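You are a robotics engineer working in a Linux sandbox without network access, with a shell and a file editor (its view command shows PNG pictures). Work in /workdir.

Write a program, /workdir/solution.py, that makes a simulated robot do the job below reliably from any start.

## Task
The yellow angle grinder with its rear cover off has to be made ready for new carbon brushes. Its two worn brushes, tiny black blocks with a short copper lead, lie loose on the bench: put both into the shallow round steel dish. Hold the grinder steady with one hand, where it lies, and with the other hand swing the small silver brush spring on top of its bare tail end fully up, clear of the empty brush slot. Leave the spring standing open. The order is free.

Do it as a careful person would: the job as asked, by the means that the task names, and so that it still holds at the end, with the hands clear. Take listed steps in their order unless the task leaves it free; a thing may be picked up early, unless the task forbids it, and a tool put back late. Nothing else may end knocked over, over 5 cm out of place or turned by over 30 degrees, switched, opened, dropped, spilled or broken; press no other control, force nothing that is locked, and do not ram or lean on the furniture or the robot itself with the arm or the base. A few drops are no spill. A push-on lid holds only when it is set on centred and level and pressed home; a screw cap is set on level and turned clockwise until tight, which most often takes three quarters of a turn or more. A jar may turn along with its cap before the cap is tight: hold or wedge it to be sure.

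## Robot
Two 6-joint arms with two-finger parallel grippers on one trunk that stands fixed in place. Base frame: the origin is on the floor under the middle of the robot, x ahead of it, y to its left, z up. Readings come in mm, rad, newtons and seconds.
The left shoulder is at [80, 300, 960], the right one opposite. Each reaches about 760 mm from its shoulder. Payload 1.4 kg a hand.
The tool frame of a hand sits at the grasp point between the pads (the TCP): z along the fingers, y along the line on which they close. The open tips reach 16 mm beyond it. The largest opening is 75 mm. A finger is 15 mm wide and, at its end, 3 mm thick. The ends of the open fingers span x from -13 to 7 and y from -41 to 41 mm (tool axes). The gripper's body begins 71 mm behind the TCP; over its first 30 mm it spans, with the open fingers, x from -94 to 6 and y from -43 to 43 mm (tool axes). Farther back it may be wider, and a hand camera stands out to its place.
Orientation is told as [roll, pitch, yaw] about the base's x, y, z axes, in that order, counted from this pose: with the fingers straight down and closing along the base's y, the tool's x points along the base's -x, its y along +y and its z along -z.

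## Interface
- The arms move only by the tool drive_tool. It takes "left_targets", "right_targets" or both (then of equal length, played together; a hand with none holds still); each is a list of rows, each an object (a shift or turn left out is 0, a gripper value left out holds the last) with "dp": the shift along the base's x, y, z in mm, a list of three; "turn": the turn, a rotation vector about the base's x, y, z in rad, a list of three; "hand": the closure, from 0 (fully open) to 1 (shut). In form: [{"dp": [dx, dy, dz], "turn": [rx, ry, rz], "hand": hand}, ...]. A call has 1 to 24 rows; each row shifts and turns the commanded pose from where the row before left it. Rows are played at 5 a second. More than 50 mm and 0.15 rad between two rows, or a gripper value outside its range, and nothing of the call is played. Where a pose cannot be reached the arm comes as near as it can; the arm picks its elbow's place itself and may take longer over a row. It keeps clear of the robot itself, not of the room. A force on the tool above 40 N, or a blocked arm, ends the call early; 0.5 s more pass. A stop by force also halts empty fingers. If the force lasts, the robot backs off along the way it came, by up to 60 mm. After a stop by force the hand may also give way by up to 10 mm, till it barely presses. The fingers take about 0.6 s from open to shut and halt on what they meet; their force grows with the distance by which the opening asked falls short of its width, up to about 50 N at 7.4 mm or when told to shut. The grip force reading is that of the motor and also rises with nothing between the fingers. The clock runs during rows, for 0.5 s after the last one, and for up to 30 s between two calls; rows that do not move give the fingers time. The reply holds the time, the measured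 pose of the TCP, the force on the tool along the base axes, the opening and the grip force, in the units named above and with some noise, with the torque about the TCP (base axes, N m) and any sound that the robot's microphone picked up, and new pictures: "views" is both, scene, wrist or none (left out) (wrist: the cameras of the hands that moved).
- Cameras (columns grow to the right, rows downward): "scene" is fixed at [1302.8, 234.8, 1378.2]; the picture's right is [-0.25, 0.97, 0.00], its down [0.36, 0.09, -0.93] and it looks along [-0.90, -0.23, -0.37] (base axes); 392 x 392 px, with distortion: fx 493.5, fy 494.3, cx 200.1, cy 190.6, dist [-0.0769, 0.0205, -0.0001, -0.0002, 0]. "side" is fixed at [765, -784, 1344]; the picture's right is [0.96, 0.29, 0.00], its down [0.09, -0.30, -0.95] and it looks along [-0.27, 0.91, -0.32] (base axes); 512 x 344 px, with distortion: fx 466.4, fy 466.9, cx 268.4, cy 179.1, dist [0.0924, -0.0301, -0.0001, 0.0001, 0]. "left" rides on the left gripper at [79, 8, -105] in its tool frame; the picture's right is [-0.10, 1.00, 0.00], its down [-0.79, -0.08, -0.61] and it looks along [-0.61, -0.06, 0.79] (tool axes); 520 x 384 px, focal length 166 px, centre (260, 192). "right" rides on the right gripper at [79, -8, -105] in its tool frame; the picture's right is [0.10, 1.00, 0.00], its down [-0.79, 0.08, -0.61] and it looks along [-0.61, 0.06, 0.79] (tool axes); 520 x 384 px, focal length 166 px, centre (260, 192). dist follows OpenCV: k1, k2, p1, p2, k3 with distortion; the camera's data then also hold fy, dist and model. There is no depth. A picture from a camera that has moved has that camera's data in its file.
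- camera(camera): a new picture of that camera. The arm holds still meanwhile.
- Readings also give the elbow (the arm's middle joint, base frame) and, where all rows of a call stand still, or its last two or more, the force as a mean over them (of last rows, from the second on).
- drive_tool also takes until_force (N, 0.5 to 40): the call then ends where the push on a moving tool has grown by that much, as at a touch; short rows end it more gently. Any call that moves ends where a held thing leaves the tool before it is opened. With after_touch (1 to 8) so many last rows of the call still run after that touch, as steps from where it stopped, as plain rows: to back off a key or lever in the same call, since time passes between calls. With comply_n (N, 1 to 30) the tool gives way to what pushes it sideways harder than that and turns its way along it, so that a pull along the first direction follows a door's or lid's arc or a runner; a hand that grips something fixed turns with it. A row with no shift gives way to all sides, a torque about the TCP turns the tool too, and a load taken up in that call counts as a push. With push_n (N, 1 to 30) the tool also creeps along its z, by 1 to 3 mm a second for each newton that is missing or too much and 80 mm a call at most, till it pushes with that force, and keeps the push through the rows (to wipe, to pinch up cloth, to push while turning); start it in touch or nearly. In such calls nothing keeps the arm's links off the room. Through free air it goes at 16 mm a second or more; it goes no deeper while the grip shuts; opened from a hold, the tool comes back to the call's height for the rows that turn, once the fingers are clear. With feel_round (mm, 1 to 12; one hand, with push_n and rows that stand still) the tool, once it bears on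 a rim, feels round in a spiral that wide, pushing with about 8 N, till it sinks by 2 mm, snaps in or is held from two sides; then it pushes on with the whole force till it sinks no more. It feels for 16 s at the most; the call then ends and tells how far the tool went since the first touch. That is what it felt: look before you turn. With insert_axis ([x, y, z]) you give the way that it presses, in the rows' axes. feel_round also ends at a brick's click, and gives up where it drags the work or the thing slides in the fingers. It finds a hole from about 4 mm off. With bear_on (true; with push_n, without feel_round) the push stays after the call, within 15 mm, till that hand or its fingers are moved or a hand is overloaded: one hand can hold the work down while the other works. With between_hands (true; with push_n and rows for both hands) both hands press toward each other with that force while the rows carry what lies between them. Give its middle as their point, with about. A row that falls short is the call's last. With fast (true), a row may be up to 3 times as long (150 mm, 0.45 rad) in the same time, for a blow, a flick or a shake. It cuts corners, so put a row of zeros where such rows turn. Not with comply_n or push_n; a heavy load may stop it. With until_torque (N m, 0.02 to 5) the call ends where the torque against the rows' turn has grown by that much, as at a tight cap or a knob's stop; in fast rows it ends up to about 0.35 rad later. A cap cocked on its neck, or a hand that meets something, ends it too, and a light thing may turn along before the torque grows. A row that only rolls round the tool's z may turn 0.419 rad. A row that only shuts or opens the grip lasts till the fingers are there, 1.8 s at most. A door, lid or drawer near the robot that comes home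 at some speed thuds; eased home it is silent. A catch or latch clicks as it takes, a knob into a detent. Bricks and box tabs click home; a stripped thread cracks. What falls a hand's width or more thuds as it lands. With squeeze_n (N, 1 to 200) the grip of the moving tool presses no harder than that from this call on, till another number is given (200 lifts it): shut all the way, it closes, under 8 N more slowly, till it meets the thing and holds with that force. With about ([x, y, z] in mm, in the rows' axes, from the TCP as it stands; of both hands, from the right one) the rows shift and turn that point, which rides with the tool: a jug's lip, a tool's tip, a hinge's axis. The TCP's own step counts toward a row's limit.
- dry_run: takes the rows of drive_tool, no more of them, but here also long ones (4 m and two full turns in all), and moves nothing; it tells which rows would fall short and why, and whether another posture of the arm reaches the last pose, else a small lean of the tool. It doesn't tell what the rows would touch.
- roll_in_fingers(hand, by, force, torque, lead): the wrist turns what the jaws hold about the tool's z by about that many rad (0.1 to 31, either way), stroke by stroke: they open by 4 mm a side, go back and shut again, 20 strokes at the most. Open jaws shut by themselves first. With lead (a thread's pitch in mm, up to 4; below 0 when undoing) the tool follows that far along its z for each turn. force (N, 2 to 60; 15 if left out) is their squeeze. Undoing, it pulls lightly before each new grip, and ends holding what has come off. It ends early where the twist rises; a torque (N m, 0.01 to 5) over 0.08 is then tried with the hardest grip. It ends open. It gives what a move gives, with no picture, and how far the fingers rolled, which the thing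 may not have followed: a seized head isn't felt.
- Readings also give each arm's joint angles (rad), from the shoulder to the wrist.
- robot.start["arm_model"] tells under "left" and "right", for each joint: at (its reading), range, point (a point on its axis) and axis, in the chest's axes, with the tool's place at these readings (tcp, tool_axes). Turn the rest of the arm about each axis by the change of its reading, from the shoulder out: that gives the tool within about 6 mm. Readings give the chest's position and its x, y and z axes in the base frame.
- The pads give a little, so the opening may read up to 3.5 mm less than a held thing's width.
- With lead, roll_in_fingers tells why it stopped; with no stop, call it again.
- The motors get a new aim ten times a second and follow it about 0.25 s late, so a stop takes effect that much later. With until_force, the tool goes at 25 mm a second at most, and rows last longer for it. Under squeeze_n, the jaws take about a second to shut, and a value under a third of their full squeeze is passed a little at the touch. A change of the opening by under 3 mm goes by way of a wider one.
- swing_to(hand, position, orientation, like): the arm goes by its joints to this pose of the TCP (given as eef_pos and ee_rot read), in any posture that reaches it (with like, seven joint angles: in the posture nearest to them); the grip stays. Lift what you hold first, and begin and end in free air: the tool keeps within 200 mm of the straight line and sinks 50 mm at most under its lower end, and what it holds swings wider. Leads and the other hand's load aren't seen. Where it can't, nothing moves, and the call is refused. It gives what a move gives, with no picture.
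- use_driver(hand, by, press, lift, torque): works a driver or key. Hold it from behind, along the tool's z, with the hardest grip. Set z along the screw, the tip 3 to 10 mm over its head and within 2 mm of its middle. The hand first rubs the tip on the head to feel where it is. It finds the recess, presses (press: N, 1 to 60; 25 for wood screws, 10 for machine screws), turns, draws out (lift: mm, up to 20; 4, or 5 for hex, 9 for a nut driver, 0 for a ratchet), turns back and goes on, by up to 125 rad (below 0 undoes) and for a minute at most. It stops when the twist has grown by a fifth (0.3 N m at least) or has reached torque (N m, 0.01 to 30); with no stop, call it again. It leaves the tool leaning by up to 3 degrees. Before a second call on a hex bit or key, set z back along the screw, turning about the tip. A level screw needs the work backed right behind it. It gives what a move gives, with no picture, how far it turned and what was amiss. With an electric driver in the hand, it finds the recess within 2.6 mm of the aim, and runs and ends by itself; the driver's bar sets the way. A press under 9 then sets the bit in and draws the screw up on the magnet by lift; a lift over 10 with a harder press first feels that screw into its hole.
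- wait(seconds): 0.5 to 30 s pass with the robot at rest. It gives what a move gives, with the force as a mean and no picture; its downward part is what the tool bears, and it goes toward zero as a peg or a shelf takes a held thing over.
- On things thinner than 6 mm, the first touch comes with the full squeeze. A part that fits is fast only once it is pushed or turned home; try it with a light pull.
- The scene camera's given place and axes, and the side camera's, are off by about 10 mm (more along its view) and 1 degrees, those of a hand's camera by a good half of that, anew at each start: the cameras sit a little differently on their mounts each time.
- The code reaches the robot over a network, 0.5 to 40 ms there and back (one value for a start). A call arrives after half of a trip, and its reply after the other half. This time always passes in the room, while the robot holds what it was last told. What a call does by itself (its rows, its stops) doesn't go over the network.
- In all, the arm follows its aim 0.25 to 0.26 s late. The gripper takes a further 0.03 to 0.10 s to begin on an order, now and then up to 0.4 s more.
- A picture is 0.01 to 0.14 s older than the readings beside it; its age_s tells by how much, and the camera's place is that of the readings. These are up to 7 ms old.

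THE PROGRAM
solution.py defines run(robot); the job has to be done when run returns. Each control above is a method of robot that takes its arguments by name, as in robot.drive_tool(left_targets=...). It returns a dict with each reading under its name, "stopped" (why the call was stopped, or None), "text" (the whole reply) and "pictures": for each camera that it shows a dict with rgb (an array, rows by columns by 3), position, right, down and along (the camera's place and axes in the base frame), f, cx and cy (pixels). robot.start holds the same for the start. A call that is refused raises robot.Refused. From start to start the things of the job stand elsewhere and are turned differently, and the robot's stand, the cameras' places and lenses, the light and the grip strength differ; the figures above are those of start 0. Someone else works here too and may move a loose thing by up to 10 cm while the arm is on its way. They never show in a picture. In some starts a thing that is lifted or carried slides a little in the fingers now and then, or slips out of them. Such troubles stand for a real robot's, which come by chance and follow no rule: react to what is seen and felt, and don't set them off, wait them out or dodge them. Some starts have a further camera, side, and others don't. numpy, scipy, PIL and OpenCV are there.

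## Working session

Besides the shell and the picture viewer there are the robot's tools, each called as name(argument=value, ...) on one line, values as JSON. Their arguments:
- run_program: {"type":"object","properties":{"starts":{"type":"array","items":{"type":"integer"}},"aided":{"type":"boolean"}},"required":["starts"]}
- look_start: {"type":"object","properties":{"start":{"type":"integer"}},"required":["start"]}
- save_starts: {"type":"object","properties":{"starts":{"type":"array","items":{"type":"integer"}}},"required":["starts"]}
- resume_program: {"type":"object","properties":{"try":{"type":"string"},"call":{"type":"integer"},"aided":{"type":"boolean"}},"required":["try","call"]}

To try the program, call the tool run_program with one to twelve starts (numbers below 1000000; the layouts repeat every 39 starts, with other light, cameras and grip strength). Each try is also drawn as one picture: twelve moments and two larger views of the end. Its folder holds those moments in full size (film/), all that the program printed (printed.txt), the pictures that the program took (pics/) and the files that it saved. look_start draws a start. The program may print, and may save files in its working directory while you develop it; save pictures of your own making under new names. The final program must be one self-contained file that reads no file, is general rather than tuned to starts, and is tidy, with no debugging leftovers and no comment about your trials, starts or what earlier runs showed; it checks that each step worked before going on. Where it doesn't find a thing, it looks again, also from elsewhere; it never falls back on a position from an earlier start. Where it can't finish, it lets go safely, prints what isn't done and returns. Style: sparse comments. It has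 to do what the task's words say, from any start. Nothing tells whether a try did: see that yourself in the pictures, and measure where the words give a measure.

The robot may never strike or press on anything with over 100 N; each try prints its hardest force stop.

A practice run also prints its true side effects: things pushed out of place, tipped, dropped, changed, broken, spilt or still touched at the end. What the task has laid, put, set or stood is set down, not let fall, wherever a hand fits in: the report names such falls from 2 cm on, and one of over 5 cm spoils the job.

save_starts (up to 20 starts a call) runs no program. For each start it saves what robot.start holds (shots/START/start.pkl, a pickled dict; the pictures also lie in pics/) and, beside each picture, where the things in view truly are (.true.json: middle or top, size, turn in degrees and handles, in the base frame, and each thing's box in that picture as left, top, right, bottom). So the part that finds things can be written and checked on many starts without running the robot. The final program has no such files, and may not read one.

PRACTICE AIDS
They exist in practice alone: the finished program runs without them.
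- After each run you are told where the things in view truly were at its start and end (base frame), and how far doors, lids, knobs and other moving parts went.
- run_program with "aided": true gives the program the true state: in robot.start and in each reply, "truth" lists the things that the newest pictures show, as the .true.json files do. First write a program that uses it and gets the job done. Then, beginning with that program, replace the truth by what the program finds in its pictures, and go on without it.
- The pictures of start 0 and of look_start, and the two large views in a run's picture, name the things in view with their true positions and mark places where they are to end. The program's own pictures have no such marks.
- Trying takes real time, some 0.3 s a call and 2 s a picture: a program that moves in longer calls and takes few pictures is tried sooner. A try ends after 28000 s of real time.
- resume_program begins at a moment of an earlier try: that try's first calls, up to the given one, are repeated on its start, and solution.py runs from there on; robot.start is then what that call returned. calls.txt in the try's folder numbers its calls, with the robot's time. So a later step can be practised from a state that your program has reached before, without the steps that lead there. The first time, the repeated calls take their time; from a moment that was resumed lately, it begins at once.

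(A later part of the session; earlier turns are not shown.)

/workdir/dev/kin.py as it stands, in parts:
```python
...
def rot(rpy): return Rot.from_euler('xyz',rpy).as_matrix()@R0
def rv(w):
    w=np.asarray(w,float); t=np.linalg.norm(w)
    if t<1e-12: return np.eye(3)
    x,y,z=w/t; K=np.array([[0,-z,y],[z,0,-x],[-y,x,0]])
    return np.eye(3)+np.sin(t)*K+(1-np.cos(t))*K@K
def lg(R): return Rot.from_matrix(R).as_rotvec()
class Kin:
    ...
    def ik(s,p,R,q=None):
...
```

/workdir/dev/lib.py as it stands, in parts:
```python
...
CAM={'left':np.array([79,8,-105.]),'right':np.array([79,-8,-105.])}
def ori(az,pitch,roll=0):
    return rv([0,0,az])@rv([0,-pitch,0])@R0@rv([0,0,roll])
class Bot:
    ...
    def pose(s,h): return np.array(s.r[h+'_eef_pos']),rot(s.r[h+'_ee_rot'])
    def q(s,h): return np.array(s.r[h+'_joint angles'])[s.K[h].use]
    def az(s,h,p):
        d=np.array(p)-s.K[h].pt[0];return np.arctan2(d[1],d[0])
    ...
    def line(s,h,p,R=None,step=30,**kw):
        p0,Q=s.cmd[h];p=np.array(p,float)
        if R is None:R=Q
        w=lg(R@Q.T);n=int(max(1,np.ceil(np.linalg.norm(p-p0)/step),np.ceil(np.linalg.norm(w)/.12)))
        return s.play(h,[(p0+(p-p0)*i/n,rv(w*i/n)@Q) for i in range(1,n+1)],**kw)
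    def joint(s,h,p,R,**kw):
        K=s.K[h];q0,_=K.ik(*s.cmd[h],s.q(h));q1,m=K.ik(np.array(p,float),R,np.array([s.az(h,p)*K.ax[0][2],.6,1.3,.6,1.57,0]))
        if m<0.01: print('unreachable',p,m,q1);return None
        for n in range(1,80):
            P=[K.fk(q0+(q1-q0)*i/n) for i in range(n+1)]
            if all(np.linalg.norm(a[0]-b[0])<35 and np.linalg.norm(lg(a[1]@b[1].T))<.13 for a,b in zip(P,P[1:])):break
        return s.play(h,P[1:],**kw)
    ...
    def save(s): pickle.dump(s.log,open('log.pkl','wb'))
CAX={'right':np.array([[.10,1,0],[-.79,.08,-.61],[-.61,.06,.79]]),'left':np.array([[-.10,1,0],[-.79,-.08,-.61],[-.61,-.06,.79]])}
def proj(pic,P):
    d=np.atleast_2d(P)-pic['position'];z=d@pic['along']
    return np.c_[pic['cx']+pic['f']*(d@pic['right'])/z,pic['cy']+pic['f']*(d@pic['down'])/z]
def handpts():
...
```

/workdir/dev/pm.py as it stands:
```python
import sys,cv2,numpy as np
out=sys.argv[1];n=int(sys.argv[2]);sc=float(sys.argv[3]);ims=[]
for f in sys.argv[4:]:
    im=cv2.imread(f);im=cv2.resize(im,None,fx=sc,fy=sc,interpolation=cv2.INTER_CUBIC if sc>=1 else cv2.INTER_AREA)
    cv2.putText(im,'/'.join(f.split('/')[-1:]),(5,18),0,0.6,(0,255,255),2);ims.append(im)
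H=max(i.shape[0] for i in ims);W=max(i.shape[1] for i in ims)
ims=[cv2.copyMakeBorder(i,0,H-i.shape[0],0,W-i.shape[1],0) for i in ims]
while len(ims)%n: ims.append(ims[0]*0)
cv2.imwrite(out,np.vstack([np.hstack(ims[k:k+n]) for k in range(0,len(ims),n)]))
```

View /workdir/dev/a.png

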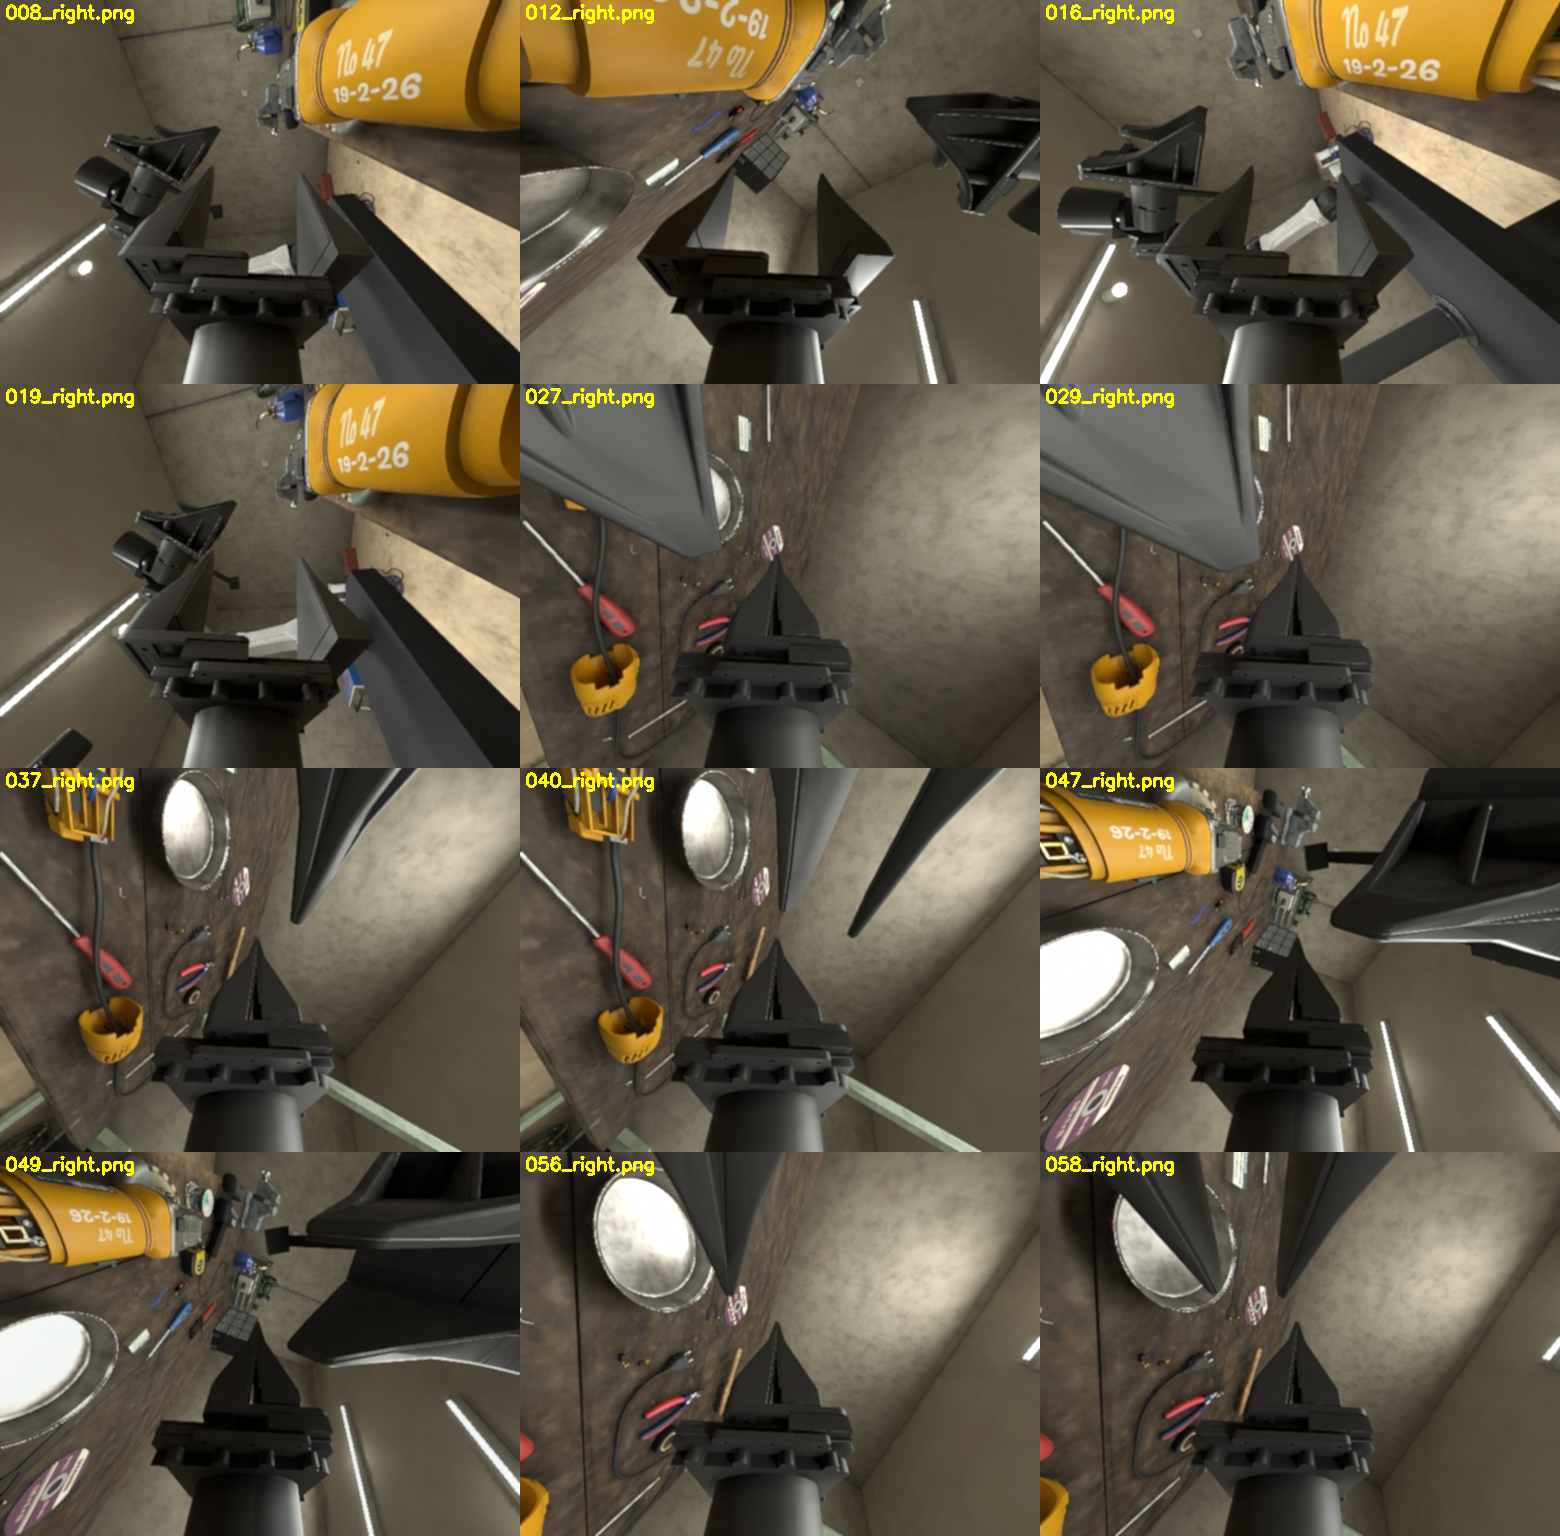

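```bash
cd /workdir; cat > dev/t2.py <<'E'
import sys;sys.path.insert(0,'/workdir/dev')
from lib import *
import cv2
L=pickle.load(open('runs/005_start3/log.pkl','rb'))
for r in L:
    if 'right' not in r['pictures']: continue
    pic=r['pictures']['right']
    for t in r['truth']:
        if 'spring' in t['name']: print(proj(pic,[t['centre'],t['pivot']]).ravel(),pic['position'],(t['centre']-pic['position'])@pic['along'], t.get('box'))
print()
L=pickle.load(open('runs/007_start3/log.pkl','rb'))
for r in L:
    if 'right' not in r['pictures']: continue
    pic=r['pictures']['right'];p,R=np.array(r['right_eef_pos']),rot(r['right_ee_rot'])
    print(proj(pic,[[433,59,973]]).ravel(),pic['position'],R.T@(pic['position']-p),R.T@pic['along']*100,proj(pic,[p+R@[3,0,16],p+R@[3,37.5,16],p+R@[3,-37.5,16]]).ravel())
E
python3 dev/t2.py; ls runs/007_start3/pics | head -20; cat runs/007_start3/pics/008_right.true.json 2>/dev/null | head -c 600
```

```text
[259.16 140.99 260.79 146.13] [ 339.6  -36.3 1086.3] 167.31313999999998 None
[257.71 157.78 259.91 163.61] [ 358.6  -16.5 1048. ] 127.16090999999999 None
[248.22 158.96 252.63 163.61] [ 372.7  -13.6 1045.4] 129.77257000000003 None
[241.95 150.4  245.44 155.39] [ 361.5  -15.6 1058.5] 142.30316 None
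[285.2  166.62 281.34 170.55] [ 431.7  -55.4 1091.9] 163.55655000000004 None
[244.54 135.98 237.8  136.75] [ 432.4  -25.2 1110. ] 153.72692 None
[266.3  125.17 272.57 120.42] [ 368.5   35.7 1114.7] 155.50708000000003 None
[224.51 158.34 232.65 159.75] [ 351.2   34.4 1064.2] 134.76862000000003 None
[244.66 157.12 247.44 161.13] [ 342.5  -34.3 1078.5] 176.17039 None

[493.37  49.25] [ 433.8   23.4 1017.8] [  78.96   -7.16 -104.99] [-60.89   5.89  79.1 ] [259.76 176.09 302.54 179.61 215.63 172.45]
[4.27 3.99] [ 406.9   35.  1024.5] [  79.77   -7.75 -105.16] [-60.93   5.85  79.07] [260.46 176.76 303.04 180.26 216.56 173.16]
[475.51  29.82] [ 453.7   32.1 1029.6] [  79.02   -7.26 -104.51] [-60.95   5.68  79.07] [260.23 176.39 303.13 179.93 216.02 172.75]
[438.72  44.01] [ 434.    13.9 1007.4] [  79.2    -7.27 -105.32] [-60.84   5.81  79.15] [260.01 176.25 302.67 179.75 216.03 172.64]
[83.65 66.21] [ 408.7   25.6 1243.8] [  79.07   -8.42 -104.81] [-61.     5.83  79.02] [261.34 176.24 304.11 179.73 217.24 172.64]
000_left.json
000_left.png
000_right.json
000_right.png
000_scene.json
000_scene.png
000_side.json
000_side.png
008_right.json
008_right.png
012_right.json
012_right.png
016_right.json
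016_right.png
019_right.json
019_right.png
027_right.json
027_right.png
029_right.json
029_right.pngTraceback (most recent call last):
  File "/workdir/dev/t2.py", line 14, in <module>
    pic=r['pictures']['right'];p,R=np.array(r['right_eef_pos']),rot(r['right_ee_rot'])
                                            ~^^^^^^^^^^^^^^^^^
KeyError: 'right_eef_pos'
```

```bash
cd /workdir; cat >> dev/lib.py <<'E'
def collect(robot,n=26):
    b=Bot(robot)
    for h,y in(('right',-300),('left',300)):
        b.line(h,[300,y,1040-10]);b.line(h,[380,y,1120],ori(0,.8))
    G=np.array([t for t in robot.start["truth"] if t["name"]=="angle grinder"][0]["centre"])
    rng=np.random.default_rng(1);H=handpts()
    for h in('right','left'):
        P=[]
        while len(P)<(n if h=='right' else n//2):
            S=G+[rng.uniform(-20,140),rng.uniform(-280,-60) if h=='right' else rng.uniform(-100,50),-30]
            roll=rng.uniform(-1.9,1.9) if len(P)%2 else rng.uniform(-.5,.5)
            p=S+[rng.uniform(-150,40),rng.uniform(-100,100),rng.uniform(110,220)]
            R=ori(b.az(h,p)+rng.uniform(-.5,.5),rng.uniform(.2,1.1),roll);c=p+R@CAM[h]
            v=CAX[h]@R.T@(S-c)
            if v[2]<5 or abs(v[0]/v[2])>.6 or abs(v[1]/v[2]+.45)>.4:continue
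            W=np.vstack([H,CAM[h]])@R.T+p
            if W[:,2].min()<1035:continue
            q,m=b.K[h].ik(p,R,np.array([b.az(h,p)*b.K[h].ax[0][2],.6,1.3,.6,1.57,0]))
            if m>.08:P.append((q,p,R))
        q=b.q(h)
        while P:
            k=min(range(len(P)),key=lambda i:np.abs(P[i][0]-q).max());q,p,R=P.pop(k)
            b.joint(h,p,R,views='wrist',still=2)
        b.joint(h,[380,-300 if h=='right' else 300,1120],ori(0,.8))
    b.log.insert(0,robot.start)
    b.save()
E
cat > solution.py <<'E'
import sys,io,contextlib;sys.path.insert(0,'/workdir/dev')
from lib import *
def run(robot):
    with contextlib.redirect_stdout(open('out.txt','w')): collect(robot,36)
E
```

```text
(no output)
```

run_program(starts=[3,1,6], aided=true)

```text
start 3: the program ran to its end; ended at 119 s after 60 calls; force stops 0; side effects: none; picture: runs/008_start3/film.png
truly, at the start (base frame, mm): worn carbon brush middle [578.0, -139.0, 927.0], turned 78.0 degrees; steel parts dish middle [573.0, 33.0, 941.0], turned -172.0 degrees; used carbon brush middle [550.0, -126.0, 927.0], turned -90.0 degrees; angle grinder middle [431.0, 132.0, 959.0], turned 0.0 degrees; guard clamp lever middle [409.0, 271.0, 955.0], turned to -0.0 degrees (shut 0.0, open 70.0); spindle lock button middle [420.0, 207.0, 1002.0], slid to -0.0 (shut 0.0, open 4.0); solder spool middle [409.0, 392.0, 938.0], turned -90.0 degrees; worn grinding disc middle [430.0, 248.0, 938.0], turned -90.0 degrees; disc guard middle [440.0, 219.0, 940.0], turned to -0.0 degrees (shut -40.0, open 40.0); cover screw middle [419.0, -458.0, 923.0], turned -140.0 degrees; grinder switch middle [465.0, 121.0, 963.0], slid to -0.0 (shut 0.0, open 12.0); tape measure middle [535.0, 381.0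, 937.0], turned -87.0 degrees; rear cover middle [430.0, -291.0, 950.0], turned 1.0 degrees; soldering gun middle [487.0, 607.0, 936.0], turned -103.0 degrees; blue lead middle [590.0, 266.0, 921.0], turned -76.0 degrees; spare switch middle [595.0, 340.0, 927.0], turned -80.0 degrees
truly, at the end (base frame, mm): worn carbon brush middle [578.0, -139.0, 927.0], turned 78.0 degrees; steel parts dish middle [573.0, 33.0, 941.0], turned -172.0 degrees; used carbon brush middle [550.0, -126.0, 927.0], turned -90.0 degrees; angle grinder middle [431.0, 132.0, 959.0], turned 0.0 degrees; upper brush spring middle [433.0, 59.0, 973.0], turned to 0.0 degrees (shut 0.0, open 80.0); spindle lock button middle [420.0, 207.0, 1002.0], slid to -0.0 (shut 0.0, open 4.0); rear cover middle [430.0, -291.0, 950.0], turned 1.0 degrees; worn grinding disc middle [430.0, 248.0, 938.0], turned -90.0 degrees; disc guard middle [440.0, 219.0, 940.0], turned to -0.0 degrees (shut -40.0, open 40.0); solder spool middle [409.0, 392.0, 938.0], turned -90.0 degrees; cross-head screwdriver middle [419.0, -113.0, 928.0], turned -66.0 degrees; grinder switch middle [465.0, 121.0, 963.0], slid to -0.0 (shut 0.0, open 12.0); tape measure middle [535.0, 381.0, 937.0], turned -87.0 degrees; cover screw middle [419.0, -458.0, 923.0], turned -140.0 degrees; grinder cord middle [529.0, -381.0, 929.0]; blue lead middle [590.0, 266.0, 921.0], turned -76.0 degrees
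truly, parts that move: guard clamp lever turns from 0 (shut) to 70 (open) degrees: -0 at the start, -0 to -0 on the way, -0 at the end; spindle lock button slides from 0 (shut) to 4 (open) mm: -0 at the start, -0 to -0 on the way, -0 at the end; disc guard turns from -40 (shut) to 40 (open) degrees: -0 at the start, -0 to -0 on the way, -0 at the end; grinder switch slides from 0 (shut) to 12 (open) mm: -0 at the start, -0 to -0 on the way, -0 at the end; upper brush spring turns from 0 (shut) to 80 (open) degrees: 0 at the start, 0 to 0 on the way, 0 at the end; brush box flap turns from 0 (shut) to 130 (open) degrees: -0 at the start, -0 to -0 on the way, -0 at the end; combination pliers handle turns from 0 (shut) to 32 (open) degrees: 0 at the start, 0 to 0 on the way, 0 at the end; tape lock slider slides from 0 (shut) to 6 (open) mm: 0 at the start, 0 to 0 on the way, 0 at the end

start 1: the program ran to its end; ended at 120 s after 60 calls; force stops 0; side effects: none; picture: runs/008_start1/film.png
truly, at the start (base frame, mm): worn carbon brush middle [660.0, -75.0, 927.0], turned 63.0 degrees; steel parts dish middle [665.0, 30.0, 941.0], turned -90.0 degrees; used carbon brush middle [650.0, -126.0, 927.0], turned -90.0 degrees; angle grinder middle [531.0, 132.0, 959.0], turned 0.0 degrees; solder spool middle [509.0, 392.0, 938.0], turned -90.0 degrees; rear cover middle [530.0, -291.0, 950.0], turned 1.0 degrees; worn grinding disc middle [530.0, 248.0, 938.0], turned -90.0 degrees; disc guard middle [540.0, 219.0, 940.0], turned to -0.0 degrees (shut -40.0, open 40.0); spindle lock button middle [520.0, 207.0, 1002.0], slid to -0.0 (shut 0.0, open 4.0); cross-head screwdriver middle [519.0, -113.0, 928.0], turned -66.0 degrees; tape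 lock slider middle [599.0, 384.0, 937.0], slid to 0.0 (shut 0.0, open 6.0); grinder switch middle [565.0, 121.0, 963.0], slid to -0.0 (shut 0.0, open 12.0); grinder cord middle [629.0, -381.0, 929.0]; tape measure middle [635.0, 381.0, 937.0], turned -87.0 degrees; side handle middle [464.0, 610.0, 941.0], turned 172.0 degrees; soldering gun middle [587.0, 607.0, 936.0], turned -103.0 degrees
truly, at the end (base frame, mm): worn carbon brush middle [660.0, -75.0, 927.0], turned 63.0 degrees; steel parts dish middle [665.0, 30.0, 941.0], turned -90.0 degrees; used carbon brush middle [650.0, -126.0, 927.0], turned -90.0 degrees; angle grinder middle [531.0, 132.0, 959.0], turned 0.0 degrees; spindle lock button middle [520.0, 207.0, 1002.0], slid to -0.0 (shut 0.0, open 4.0); guard clamp lever middle [509.0, 271.0, 955.0], turned to -0.0 degrees (shut 0.0, open 70.0); rear cover middle [530.0, -291.0, 950.0], turned 1.0 degrees; solder spool middle [509.0, 392.0, 938.0], turned -90.0 degrees; worn grinding disc middle [530.0, 248.0, 938.0], turned -90.0 degrees; disc guard middle [540.0, 219.0, 940.0], turned to -0.0 degrees (shut -40.0, open 40.0); cross-head screwdriver middle [519.0, -113.0, 928.0], turned -66.0 degrees; grinder switch middle [565.0, 121.0, 963.0], slid to -0.0 (shut 0.0, open 12.0); tape measure middle [635.0, 381.0, 937.0], turned -87.0 degrees; grinder cord middle [629.0, -381.0, 929.0]; soldering gun middle [587.0, 607.0, 936.0], turned -103.0 degrees; side handle middle [464.0, 610.0, 941.0], turned 172.0 degrees
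truly, parts that move: disc guard turns from -40 (shut) to 40 (open) degrees: -0 at the start, -0 to -0 on the way, -0 at the end; spindle lock button slides from 0 (shut) to 4 (open) mm: -0 at the start, -0 to -0 on the way, -0 at the end; tape lock slider slides from 0 (shut) to 6 (open) mm: 0 at the start, 0 to 0 on the way, 0 at the end; grinder switch slides from 0 (shut) to 12 (open) mm: -0 at the start, -0 to -0 on the way, -0 at the end; guard clamp lever turns from 0 (shut) to 70 (open) degrees: -0 at the start, -0 to -0 on the way, -0 at the end; upper brush spring turns from 0 (shut) to 80 (open) degrees: 0 at the start, 0 to 0 on the way, 0 at the end; combination pliers handle turns from 0 (shut) to 32 (open) degrees: 0 at the start, 0 to 0 on the way, 0 at the end; brush box flap turns from 0 (shut) to 130 (open) degrees: -0 at the start, -0 to -0 on the way, -0 at the end

start 6: the program ran to its end; ended at 123 s after 61 calls; force stops 0; side effects: none; picture: runs/008_start6/film.png
truly, at the start (base frame, mm): worn carbon brush middle [657.0, -236.0, 927.0], turned -79.0 degrees; steel parts dish middle [674.0, -2.0, 941.0], turned -94.0 degrees; used carbon brush middle [650.0, -176.0, 927.0], turned -90.0 degrees; angle grinder middle [531.0, 82.0, 959.0], turned 0.0 degrees; solder spool middle [509.0, 342.0, 938.0], turned -90.0 degrees; guard clamp lever middle [509.0, 221.0, 955.0], turned to -0.0 degrees (shut 0.0, open 70.0); rear cover middle [530.0, -341.0, 950.0], turned 1.0 degrees; worn grinding disc middle [530.0, 198.0, 938.0], turned -90.0 degrees; cross-head screwdriver middle [519.0, -163.0, 928.0], turned -66.0 degrees; disc guard middle [540.0, 169.0, 940.0], turned to -0.0 degrees (shut -40.0, open 40.0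); spindle lock button middle [520.0, 157.0, 1002.0], slid to -0.0 (shut 0.0, open 4.0); cover screw middle [519.0, -508.0, 923.0], turned -140.0 degrees; side handle middle [464.0, 560.0, 941.0], turned 172.0 degrees; soldering gun middle [587.0, 557.0, 936.0], turned -103.0 degrees; tape measure middle [635.0, 331.0, 937.0], turned -87.0 degrees; grinder cord middle [629.0, -431.0, 929.0]
truly, at the end (base frame, mm): worn carbon brush middle [657.0, -236.0, 927.0], turned -79.0 degrees; steel parts dish middle [674.0, -2.0, 941.0], turned -94.0 degrees; used carbon brush middle [650.0, -176.0, 927.0], turned -90.0 degrees; angle grinder middle [531.0, 82.0, 959.0], turned 0.0 degrees; upper brush spring middle [533.0, 9.0, 973.0], turned to 0.0 degrees (shut 0.0, open 80.0); rear cover middle [530.0, -341.0, 950.0], turned 1.0 degrees; guard clamp lever middle [509.0, 221.0, 955.0], turned to -0.0 degrees (shut 0.0, open 70.0); solder spool middle [509.0, 342.0, 938.0], turned -90.0 degrees; spindle lock button middle [520.0, 157.0, 1002.0], slid to -0.0 (shut 0.0, open 4.0); cross-head screwdriver middle [519.0, -163.0, 928.0], turned -66.0 degrees; worn grinding disc middle [530.0, 198.0, 938.0], turned -90.0 degrees; disc guard middle [540.0, 169.0, 940.0], turned to -0.0 degrees (shut -40.0, open 40.0); tape measure middle [635.0, 331.0, 937.0], turned -87.0 degrees; soldering gun middle [587.0, 557.0, 936.0], turned -103.0 degrees; side handle middle [464.0, 560.0, 941.0], turned 172.0 degrees; grinder switch middle [565.0, 71.0, 963.0], slid to -0.0 (shut 0.0, open 12.0)
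truly, parts that move: guard clamp lever turns from 0 (shut) to 70 (open) degrees: -0 at the start, -0 to -0 on the way, -0 at the end; disc guard turns from -40 (shut) to 40 (open) degrees: -0 at the start, -0 to -0 on the way, -0 at the end; spindle lock button slides from 0 (shut) to 4 (open) mm: -0 at the start, -0 to -0 on the way, -0 at the end; grinder switch slides from 0 (shut) to 12 (open) mm: -0 at the start, -0 to -0 on the way, -0 at the end; upper brush spring turns from 0 (shut) to 80 (open) degrees: 0 at the start, 0 to 0 on the way, 0 at the end; combination pliers handle turns from 0 (shut) to 32 (open) degrees: 0 at the start, 0 to 0 on the way, 0 at the end; tape hook slides from 0 (shut) to 48 (open) mm: -0 at the start, -0 to -0 on the way, -0 at the end; brush box flap turns from 0 (shut) to 130 (open) degrees: -0 at the start, -0 to -0 on the way, -0 at the end
```

```bash
cd /workdir; R=runs/008_start1; python3 dev/pm.py dev/a.png 3 1 $(ls $R/pics/*_right.png | grep -v 000_ | awk 'NR%3==0')
```

```text
(no output)
```

View /workdir/dev/a.png

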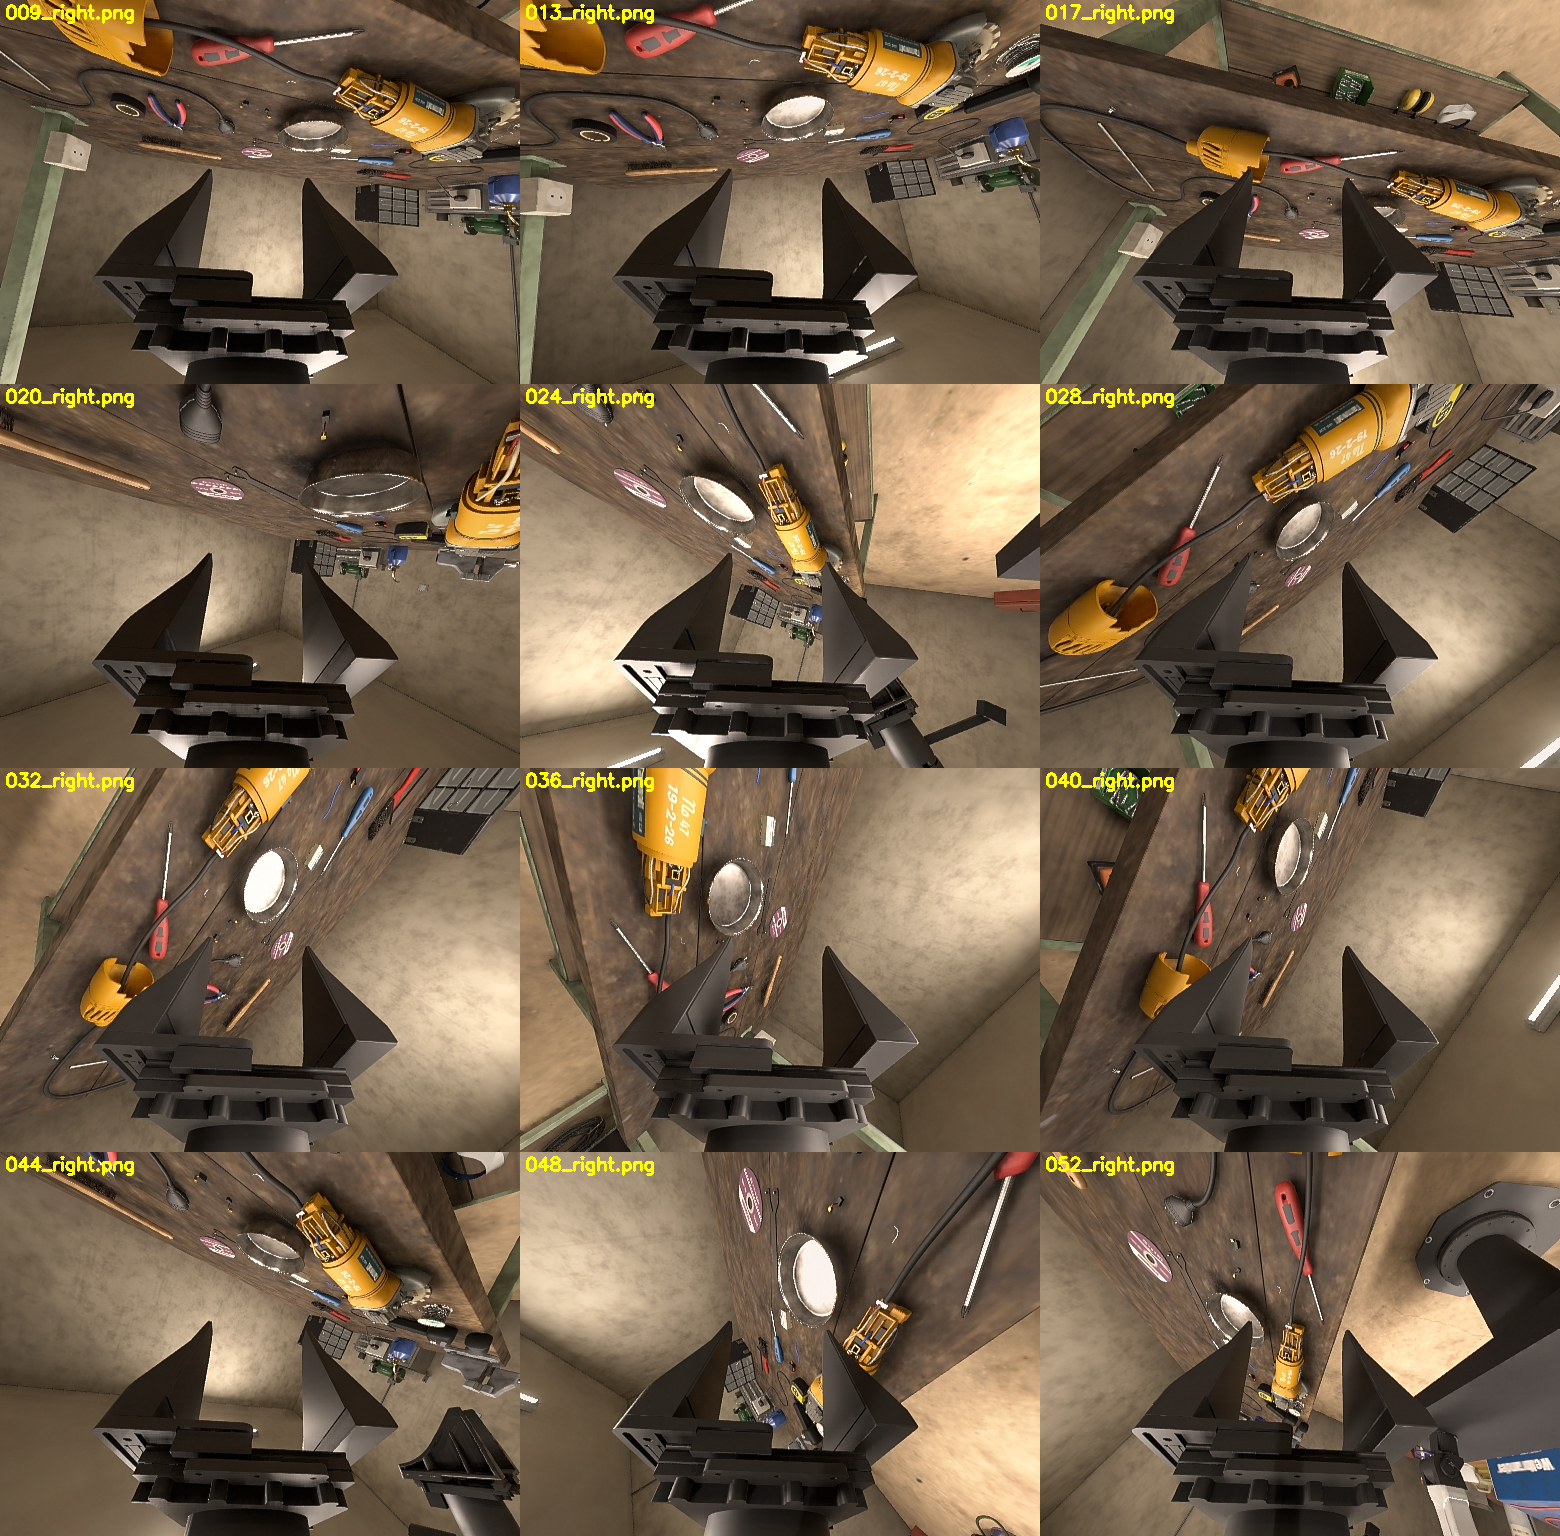

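```bash
cd /workdir; cat > dev/sfm.py <<'E'
import sys;sys.path.insert(0,'/workdir/dev')
from lib import *
import cv2,scipy.sparse as sp,scipy.sparse.linalg as spl
def views(run,hands=('right','left')):
    L=pickle.load(open(run+'/log.pkl','rb'));V=[]
    for r in L[1:]:
        for h in hands:
            if h in r['pictures'] and h+'_eef_pos' in r:
                p=r['pictures'][h]
                u,_,v=np.linalg.svd(np.array([p['right'],p['down'],p['along']]))
                V.append(dict(h=h,rgb=p['rgb'],R=u@v,c=np.array(p['position']),f=p['f'],r=r,q=np.array(r[h+'_joint angles'])[[0,1,3,4,5,6]]))
    return L[0],V
def gmask():
    m=np.full((384,520),255,np.uint8)
    cv2.fillPoly(m,[np.array([[205,155],[225,155],[220,240],[290,240],[290,160],[315,160],[415,270],[370,384],[120,384],[80,275]])],0)
    return m
sift=cv2.SIFT_create(contrastThreshold=.012,edgeThreshold=8)
def feats(v):
    g=cv2.cvtColor(v['rgb'],cv2.COLOR_RGB2GRAY);g=(255*(g/255.)**.7).astype(np.uint8)
    Kc=np.array([[v['f'],0,259.5],[0,v['f'],191.5],[0,0,1]])
    k,d=sift.detectAndCompute(g,gmask());P=np.array([a.pt for a in k])-.25
    # plane-rectified
    s=1.3;A=np.array([[s,0,300],[0,s,-450],[0,0,1.]])
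    Hm=Kc@v['R']@np.c_[[1,0,0],[0,1,0],np.array([0,0,925])-v['c']]@A
    im=cv2.warpPerspective(g,Hm,(480,650),flags=cv2.INTER_CUBIC|cv2.WARP_INVERSE_MAP)
    m=cv2.warpPerspective(gmask(),Hm,(480,650),flags=cv2.INTER_NEAREST|cv2.WARP_INVERSE_MAP)
    yy,xx=np.mgrid[:650,:480];z=Hm[2,0]*xx+Hm[2,1]*yy+Hm[2,2];m[(z<20)|(z>330)]=0;m=cv2.erode(m,np.ones((15,15)))
    k2,d2=sift.detectAndCompute(im,m)
    P2=cv2.perspectiveTransform(np.array([[a.pt for a in k2]])-.25,Hm)[0] if k2 else np.zeros((0,2))
    if d2 is None:d2=np.zeros((0,128),np.float32)
    v['P']=(np.vstack([P,P2])-[259.5,191.5])/v['f'];v['D']=[np.sqrt(x/x.sum(1,keepdims=True)).astype(np.float32) for x in(d,d2)];v['n']=len(P)
def rays(v,P):
    r=np.c_[P,np.ones(len(P))]@v['R'];return r/np.linalg.norm(r,axis=1)[:,None]
def match(a,b,tol):
    out=[]
    bl=b['c']-a['c'];bl/=np.linalg.norm(bl)
    for k in(0,1):
        if min(len(a['D'][k]),len(b['D'][k]))<3:continue
        oa,ob=a['n']*k,b['n']*k
        S=a['D'][k]@b['D'][k].T
        j=S.argmax(1);s2=np.partition(S,-2,axis=1)[:,-2];s1=S.max(1)
        i=np.nonzero((S.argmax(0)[j]==np.arange(len(j)))&((1-s1)<.62*(1-s2))&(s1>.9))[0];j=j[i]
        ra,rb=rays(a,a['P'][oa+i]),rays(b,b['P'][ob+j])
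        n=np.cross(bl,ra);e=np.abs((n*rb).sum(1))/np.linalg.norm(n,axis=1)
        ok=(e<tol)&((ra-rb)@bl>-tol)
        out+=list(zip(oa+i[ok],ob+j[ok]))
    return np.array(out).reshape(-1,2)
def tracks(V,tol,ransac):
    par={}
    def find(x):
        while par.setdefault(x,x)!=x: par[x]=par[par[x]];x=par[x]
        return x
    for i,a in enumerate(V):
        for j in range(i):
            b=V[j];m=match(a,b,tol)
            if ransac:
                if len(m)<15:continue
                E,ok=cv2.findEssentialMat(a['P'][m[:,0]],b['P'][m[:,1]],np.eye(3),cv2.RANSAC,.999,1/165.)
                if ok is None or ok.sum()<14:continue
                m=m[ok.ravel()>0]
            for x,y in m: par[find((i,x))]=find((j,y))
    T={}
    for x in list(par):T.setdefault(find(x),[]).append(x)
    return [t for t in T.values() if len(t)>=3 and len({i for i,_ in t})==len(t)]
def tri(V,t):
    A=np.zeros((3,3));b=np.zeros(3)
    for i,k in t:
        r=rays(V[i],V[i]['P'][k:k+1])[0];M=np.eye(3)-np.outer(r,r);A+=M;b+=M@V[i]['c']
    return np.linalg.solve(A+1e-9*np.eye(3),b)
def skew(v):
    S=np.zeros(v.shape[:-1]+(3,3));S[...,0,1]=-v[...,2];S[...,0,2]=v[...,1];S[...,1,2]=-v[...,0];return S-np.swapaxes(S,-1,-2)
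def ba(V,T,its=25,c0=8):
    X=np.array([tri(V,t) for t in T])
    ok=[all(30<(x-V[i]['c'])@V[i]['R'][2]<6000 for i,_ in t) for x,t in zip(X,T)];T=[t for t,o in zip(T,ok) if o];X=X[ok]
    ci=np.array([i for t in T for i,_ in t]);pi=np.array([n for n,t in enumerate(T) for _ in t]);uv=np.array([V[i]['P'][k] for t in T for i,k in t])
    n=len(V)
    for it in range(its):
        R=np.array([v['R'] for v in V])[ci];c=np.array([v['c'] for v in V])[ci];d=X[pi]-c
        y=np.einsum('nij,nj->ni',R,d);z=np.maximum(y[:,2],10);e=(uv-y[:,:2]/z[:,None])*165.7
        Jp=np.zeros((len(z),2,3));Jp[:,0,0]=Jp[:,1,1]=1;Jp[:,:,2]=-y[:,:2]/z[:,None];Jp*=165.7/z[:,None,None]
        JX=Jp@R;Jc=np.concatenate([-JX,JX@skew(d)],2)
        cc=max(.5,c0*.75**it);w=1/(1+(e**2).sum(1)/cc**2)/.3**2*(y[:,2]>10)
        def blk(J,idx,m):
            k=J.shape[2];rows=np.repeat(np.arange(2*len(J)),k);cols=(idx[:,None,None]*k+np.arange(k)+np.zeros((1,2,1),int)).ravel()
            return sp.csr_matrix(((J*np.sqrt(w)[:,None,None]).ravel(),(rows,cols)),shape=(2*len(J),m*k))
        A=blk(Jc,ci,n);B=blk(JX,pi,len(X));r=(e*np.sqrt(w)[:,None]).ravel()
        Hp=np.zeros((len(X),3,3));np.add.at(Hp,pi,np.einsum('n,nki,nkj->nij',w,JX,JX));Hp+=np.eye(3)*(1e-5*np.trace(Hp,axis1=1,axis2=2)+1e-8)[:,None,None]
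        Hi=sp.bsr_matrix((np.linalg.inv(Hp),np.arange(len(X)),np.arange(len(X)+1)))
        W=(A.T@B);pw=np.tile([1/20.**2]*3+[1/.07**2]*3,n)
        pr=np.concatenate([np.r_[v['c0']-v['c'],lg(v['R0'].T@v['R'])] for v in V])
        S=(A.T@A-W@Hi@W.T).toarray()+np.diag(pw);g=A.T@r-W@(Hi@(B.T@r))+pw*pr
        dc=np.linalg.solve(S,g);X=X+(Hi@(B.T@r-W.T@dc)).reshape(-1,3)
        for v,x in zip(V,dc.reshape(-1,6)): v['c']=v['c']+x[:3];v['R']=v['R']@rv(x[3:]).T
    en=np.linalg.norm(e,axis=1)
    print('tracks',len(T),'obs',len(en),'med',np.median(en),'inl',(en<1).mean(),'per cam',np.bincount(ci[en<1],minlength=n))
    for i,v in enumerate(V):v['cnt']=((ci==i)&(en<1)).sum()
    good=np.bincount(pi,en<1)>=np.bincount(pi)
    return X[good],[t for t,o in zip(T,good) if o]
if __name__=='__main__':
    run=sys.argv[1];st,V=views(run)
    for v in V: v['R0']=v['R'].copy();v['c0']=v['c'].copy();feats(v)
    X,T=ba(V,tracks(V,.12,True))
    for v in V:feats(v)
    X,T=ba(V,tracks(V,.012,False),c0=2)
    pickle.dump((st,V,X,T),open(run+'/sfm.pkl','wb'))
E
for s in 1 3 6; do time python3 dev/sfm.py runs/008_start$s; done
```

```text
tracks 4508 obs 26470 med 0.20908718703738768 inl 0.9099735549678881 per cam [390 536 621 526 538 693 656 596 511 477 685 280 459 524 636 542 656 535 548 425 628 405 354 603 352 522 549 375 600 610 504 368 346 399 279 388 422 355 232 304 452 461 415 368 487 435 373 310 310
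 261 196 234 233 123]
tracks 4700 obs 27295 med 0.2105784144534638 inl 0.896611100934237 per cam [420 536 625 537 558 680 702 588 553 480 697 293 450 506 632 551 662 570 525 414 634 424 352 600 365 550 543 377 581 583 487 355 335 396 283 396 456 373 232 306 482 487 450 406 499 424 359 283 316
 250 243 245 266 156]
tracks 3674 obs 22099 med 0.2639359311056221 inl 0.8730711796913887 per cam [259 673 628 531 408 455 565 370 382 468 392 368 312 423 427 249 214 154 303 284 163 226 387 350 442 385 348 439 602 357 482 411 402 380 363 261 282 358 368 285 283 345 281 268 413 367 354 301 209
 205 253 325 287 247]
tracks 3704 obs 22007 med 0.26417068452411463 inl 0.8552733221247785 per cam [256 638 581 475 377 431 540 367 370 462 366 349 290 419 414 221 199 163 283 259 171 213 371 311 407 358 321 412 544 319 495 403 373 369 350 254 319 355 382 318 317 351 340 299 403 382 353 306 242
 218 257 314 288 247]
tracks 3894 obs 22842 med 0.24794986246107747 inl 0.8854303476052885 per cam [427 679 558 428 380 682 651 468 580 539 560 467 550 465 393 405 355 447 453 260 305 320 324 294 410 435 396 264 427 303 376 219 192 184 351 308 404 348 260 360 324 353 275 236 196 319 289 343 249
 266 236 395 311 206]
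tracks 3979 obs 23055 med 0.25373841868334557 inl 0.8641075688570808 per cam [432 686 566 414 390 662 644 478 549 534 564 469 509 441 365 389 336 439 441 253 297 332 326 319 418 455 402 259 420 329 392 237 205 199 362 308 377 339 251 318 298 311 286 216 171 305 280 311 248
 250 253 371 296 220]
real	1m3.359s
user	1m39.215s
sys	0m5.047s

real	1m3.970s
user	1m44.903s
sys	0m3.874s

real	1m18.274s
user	2m4.966s
sys	0m4.318s
```

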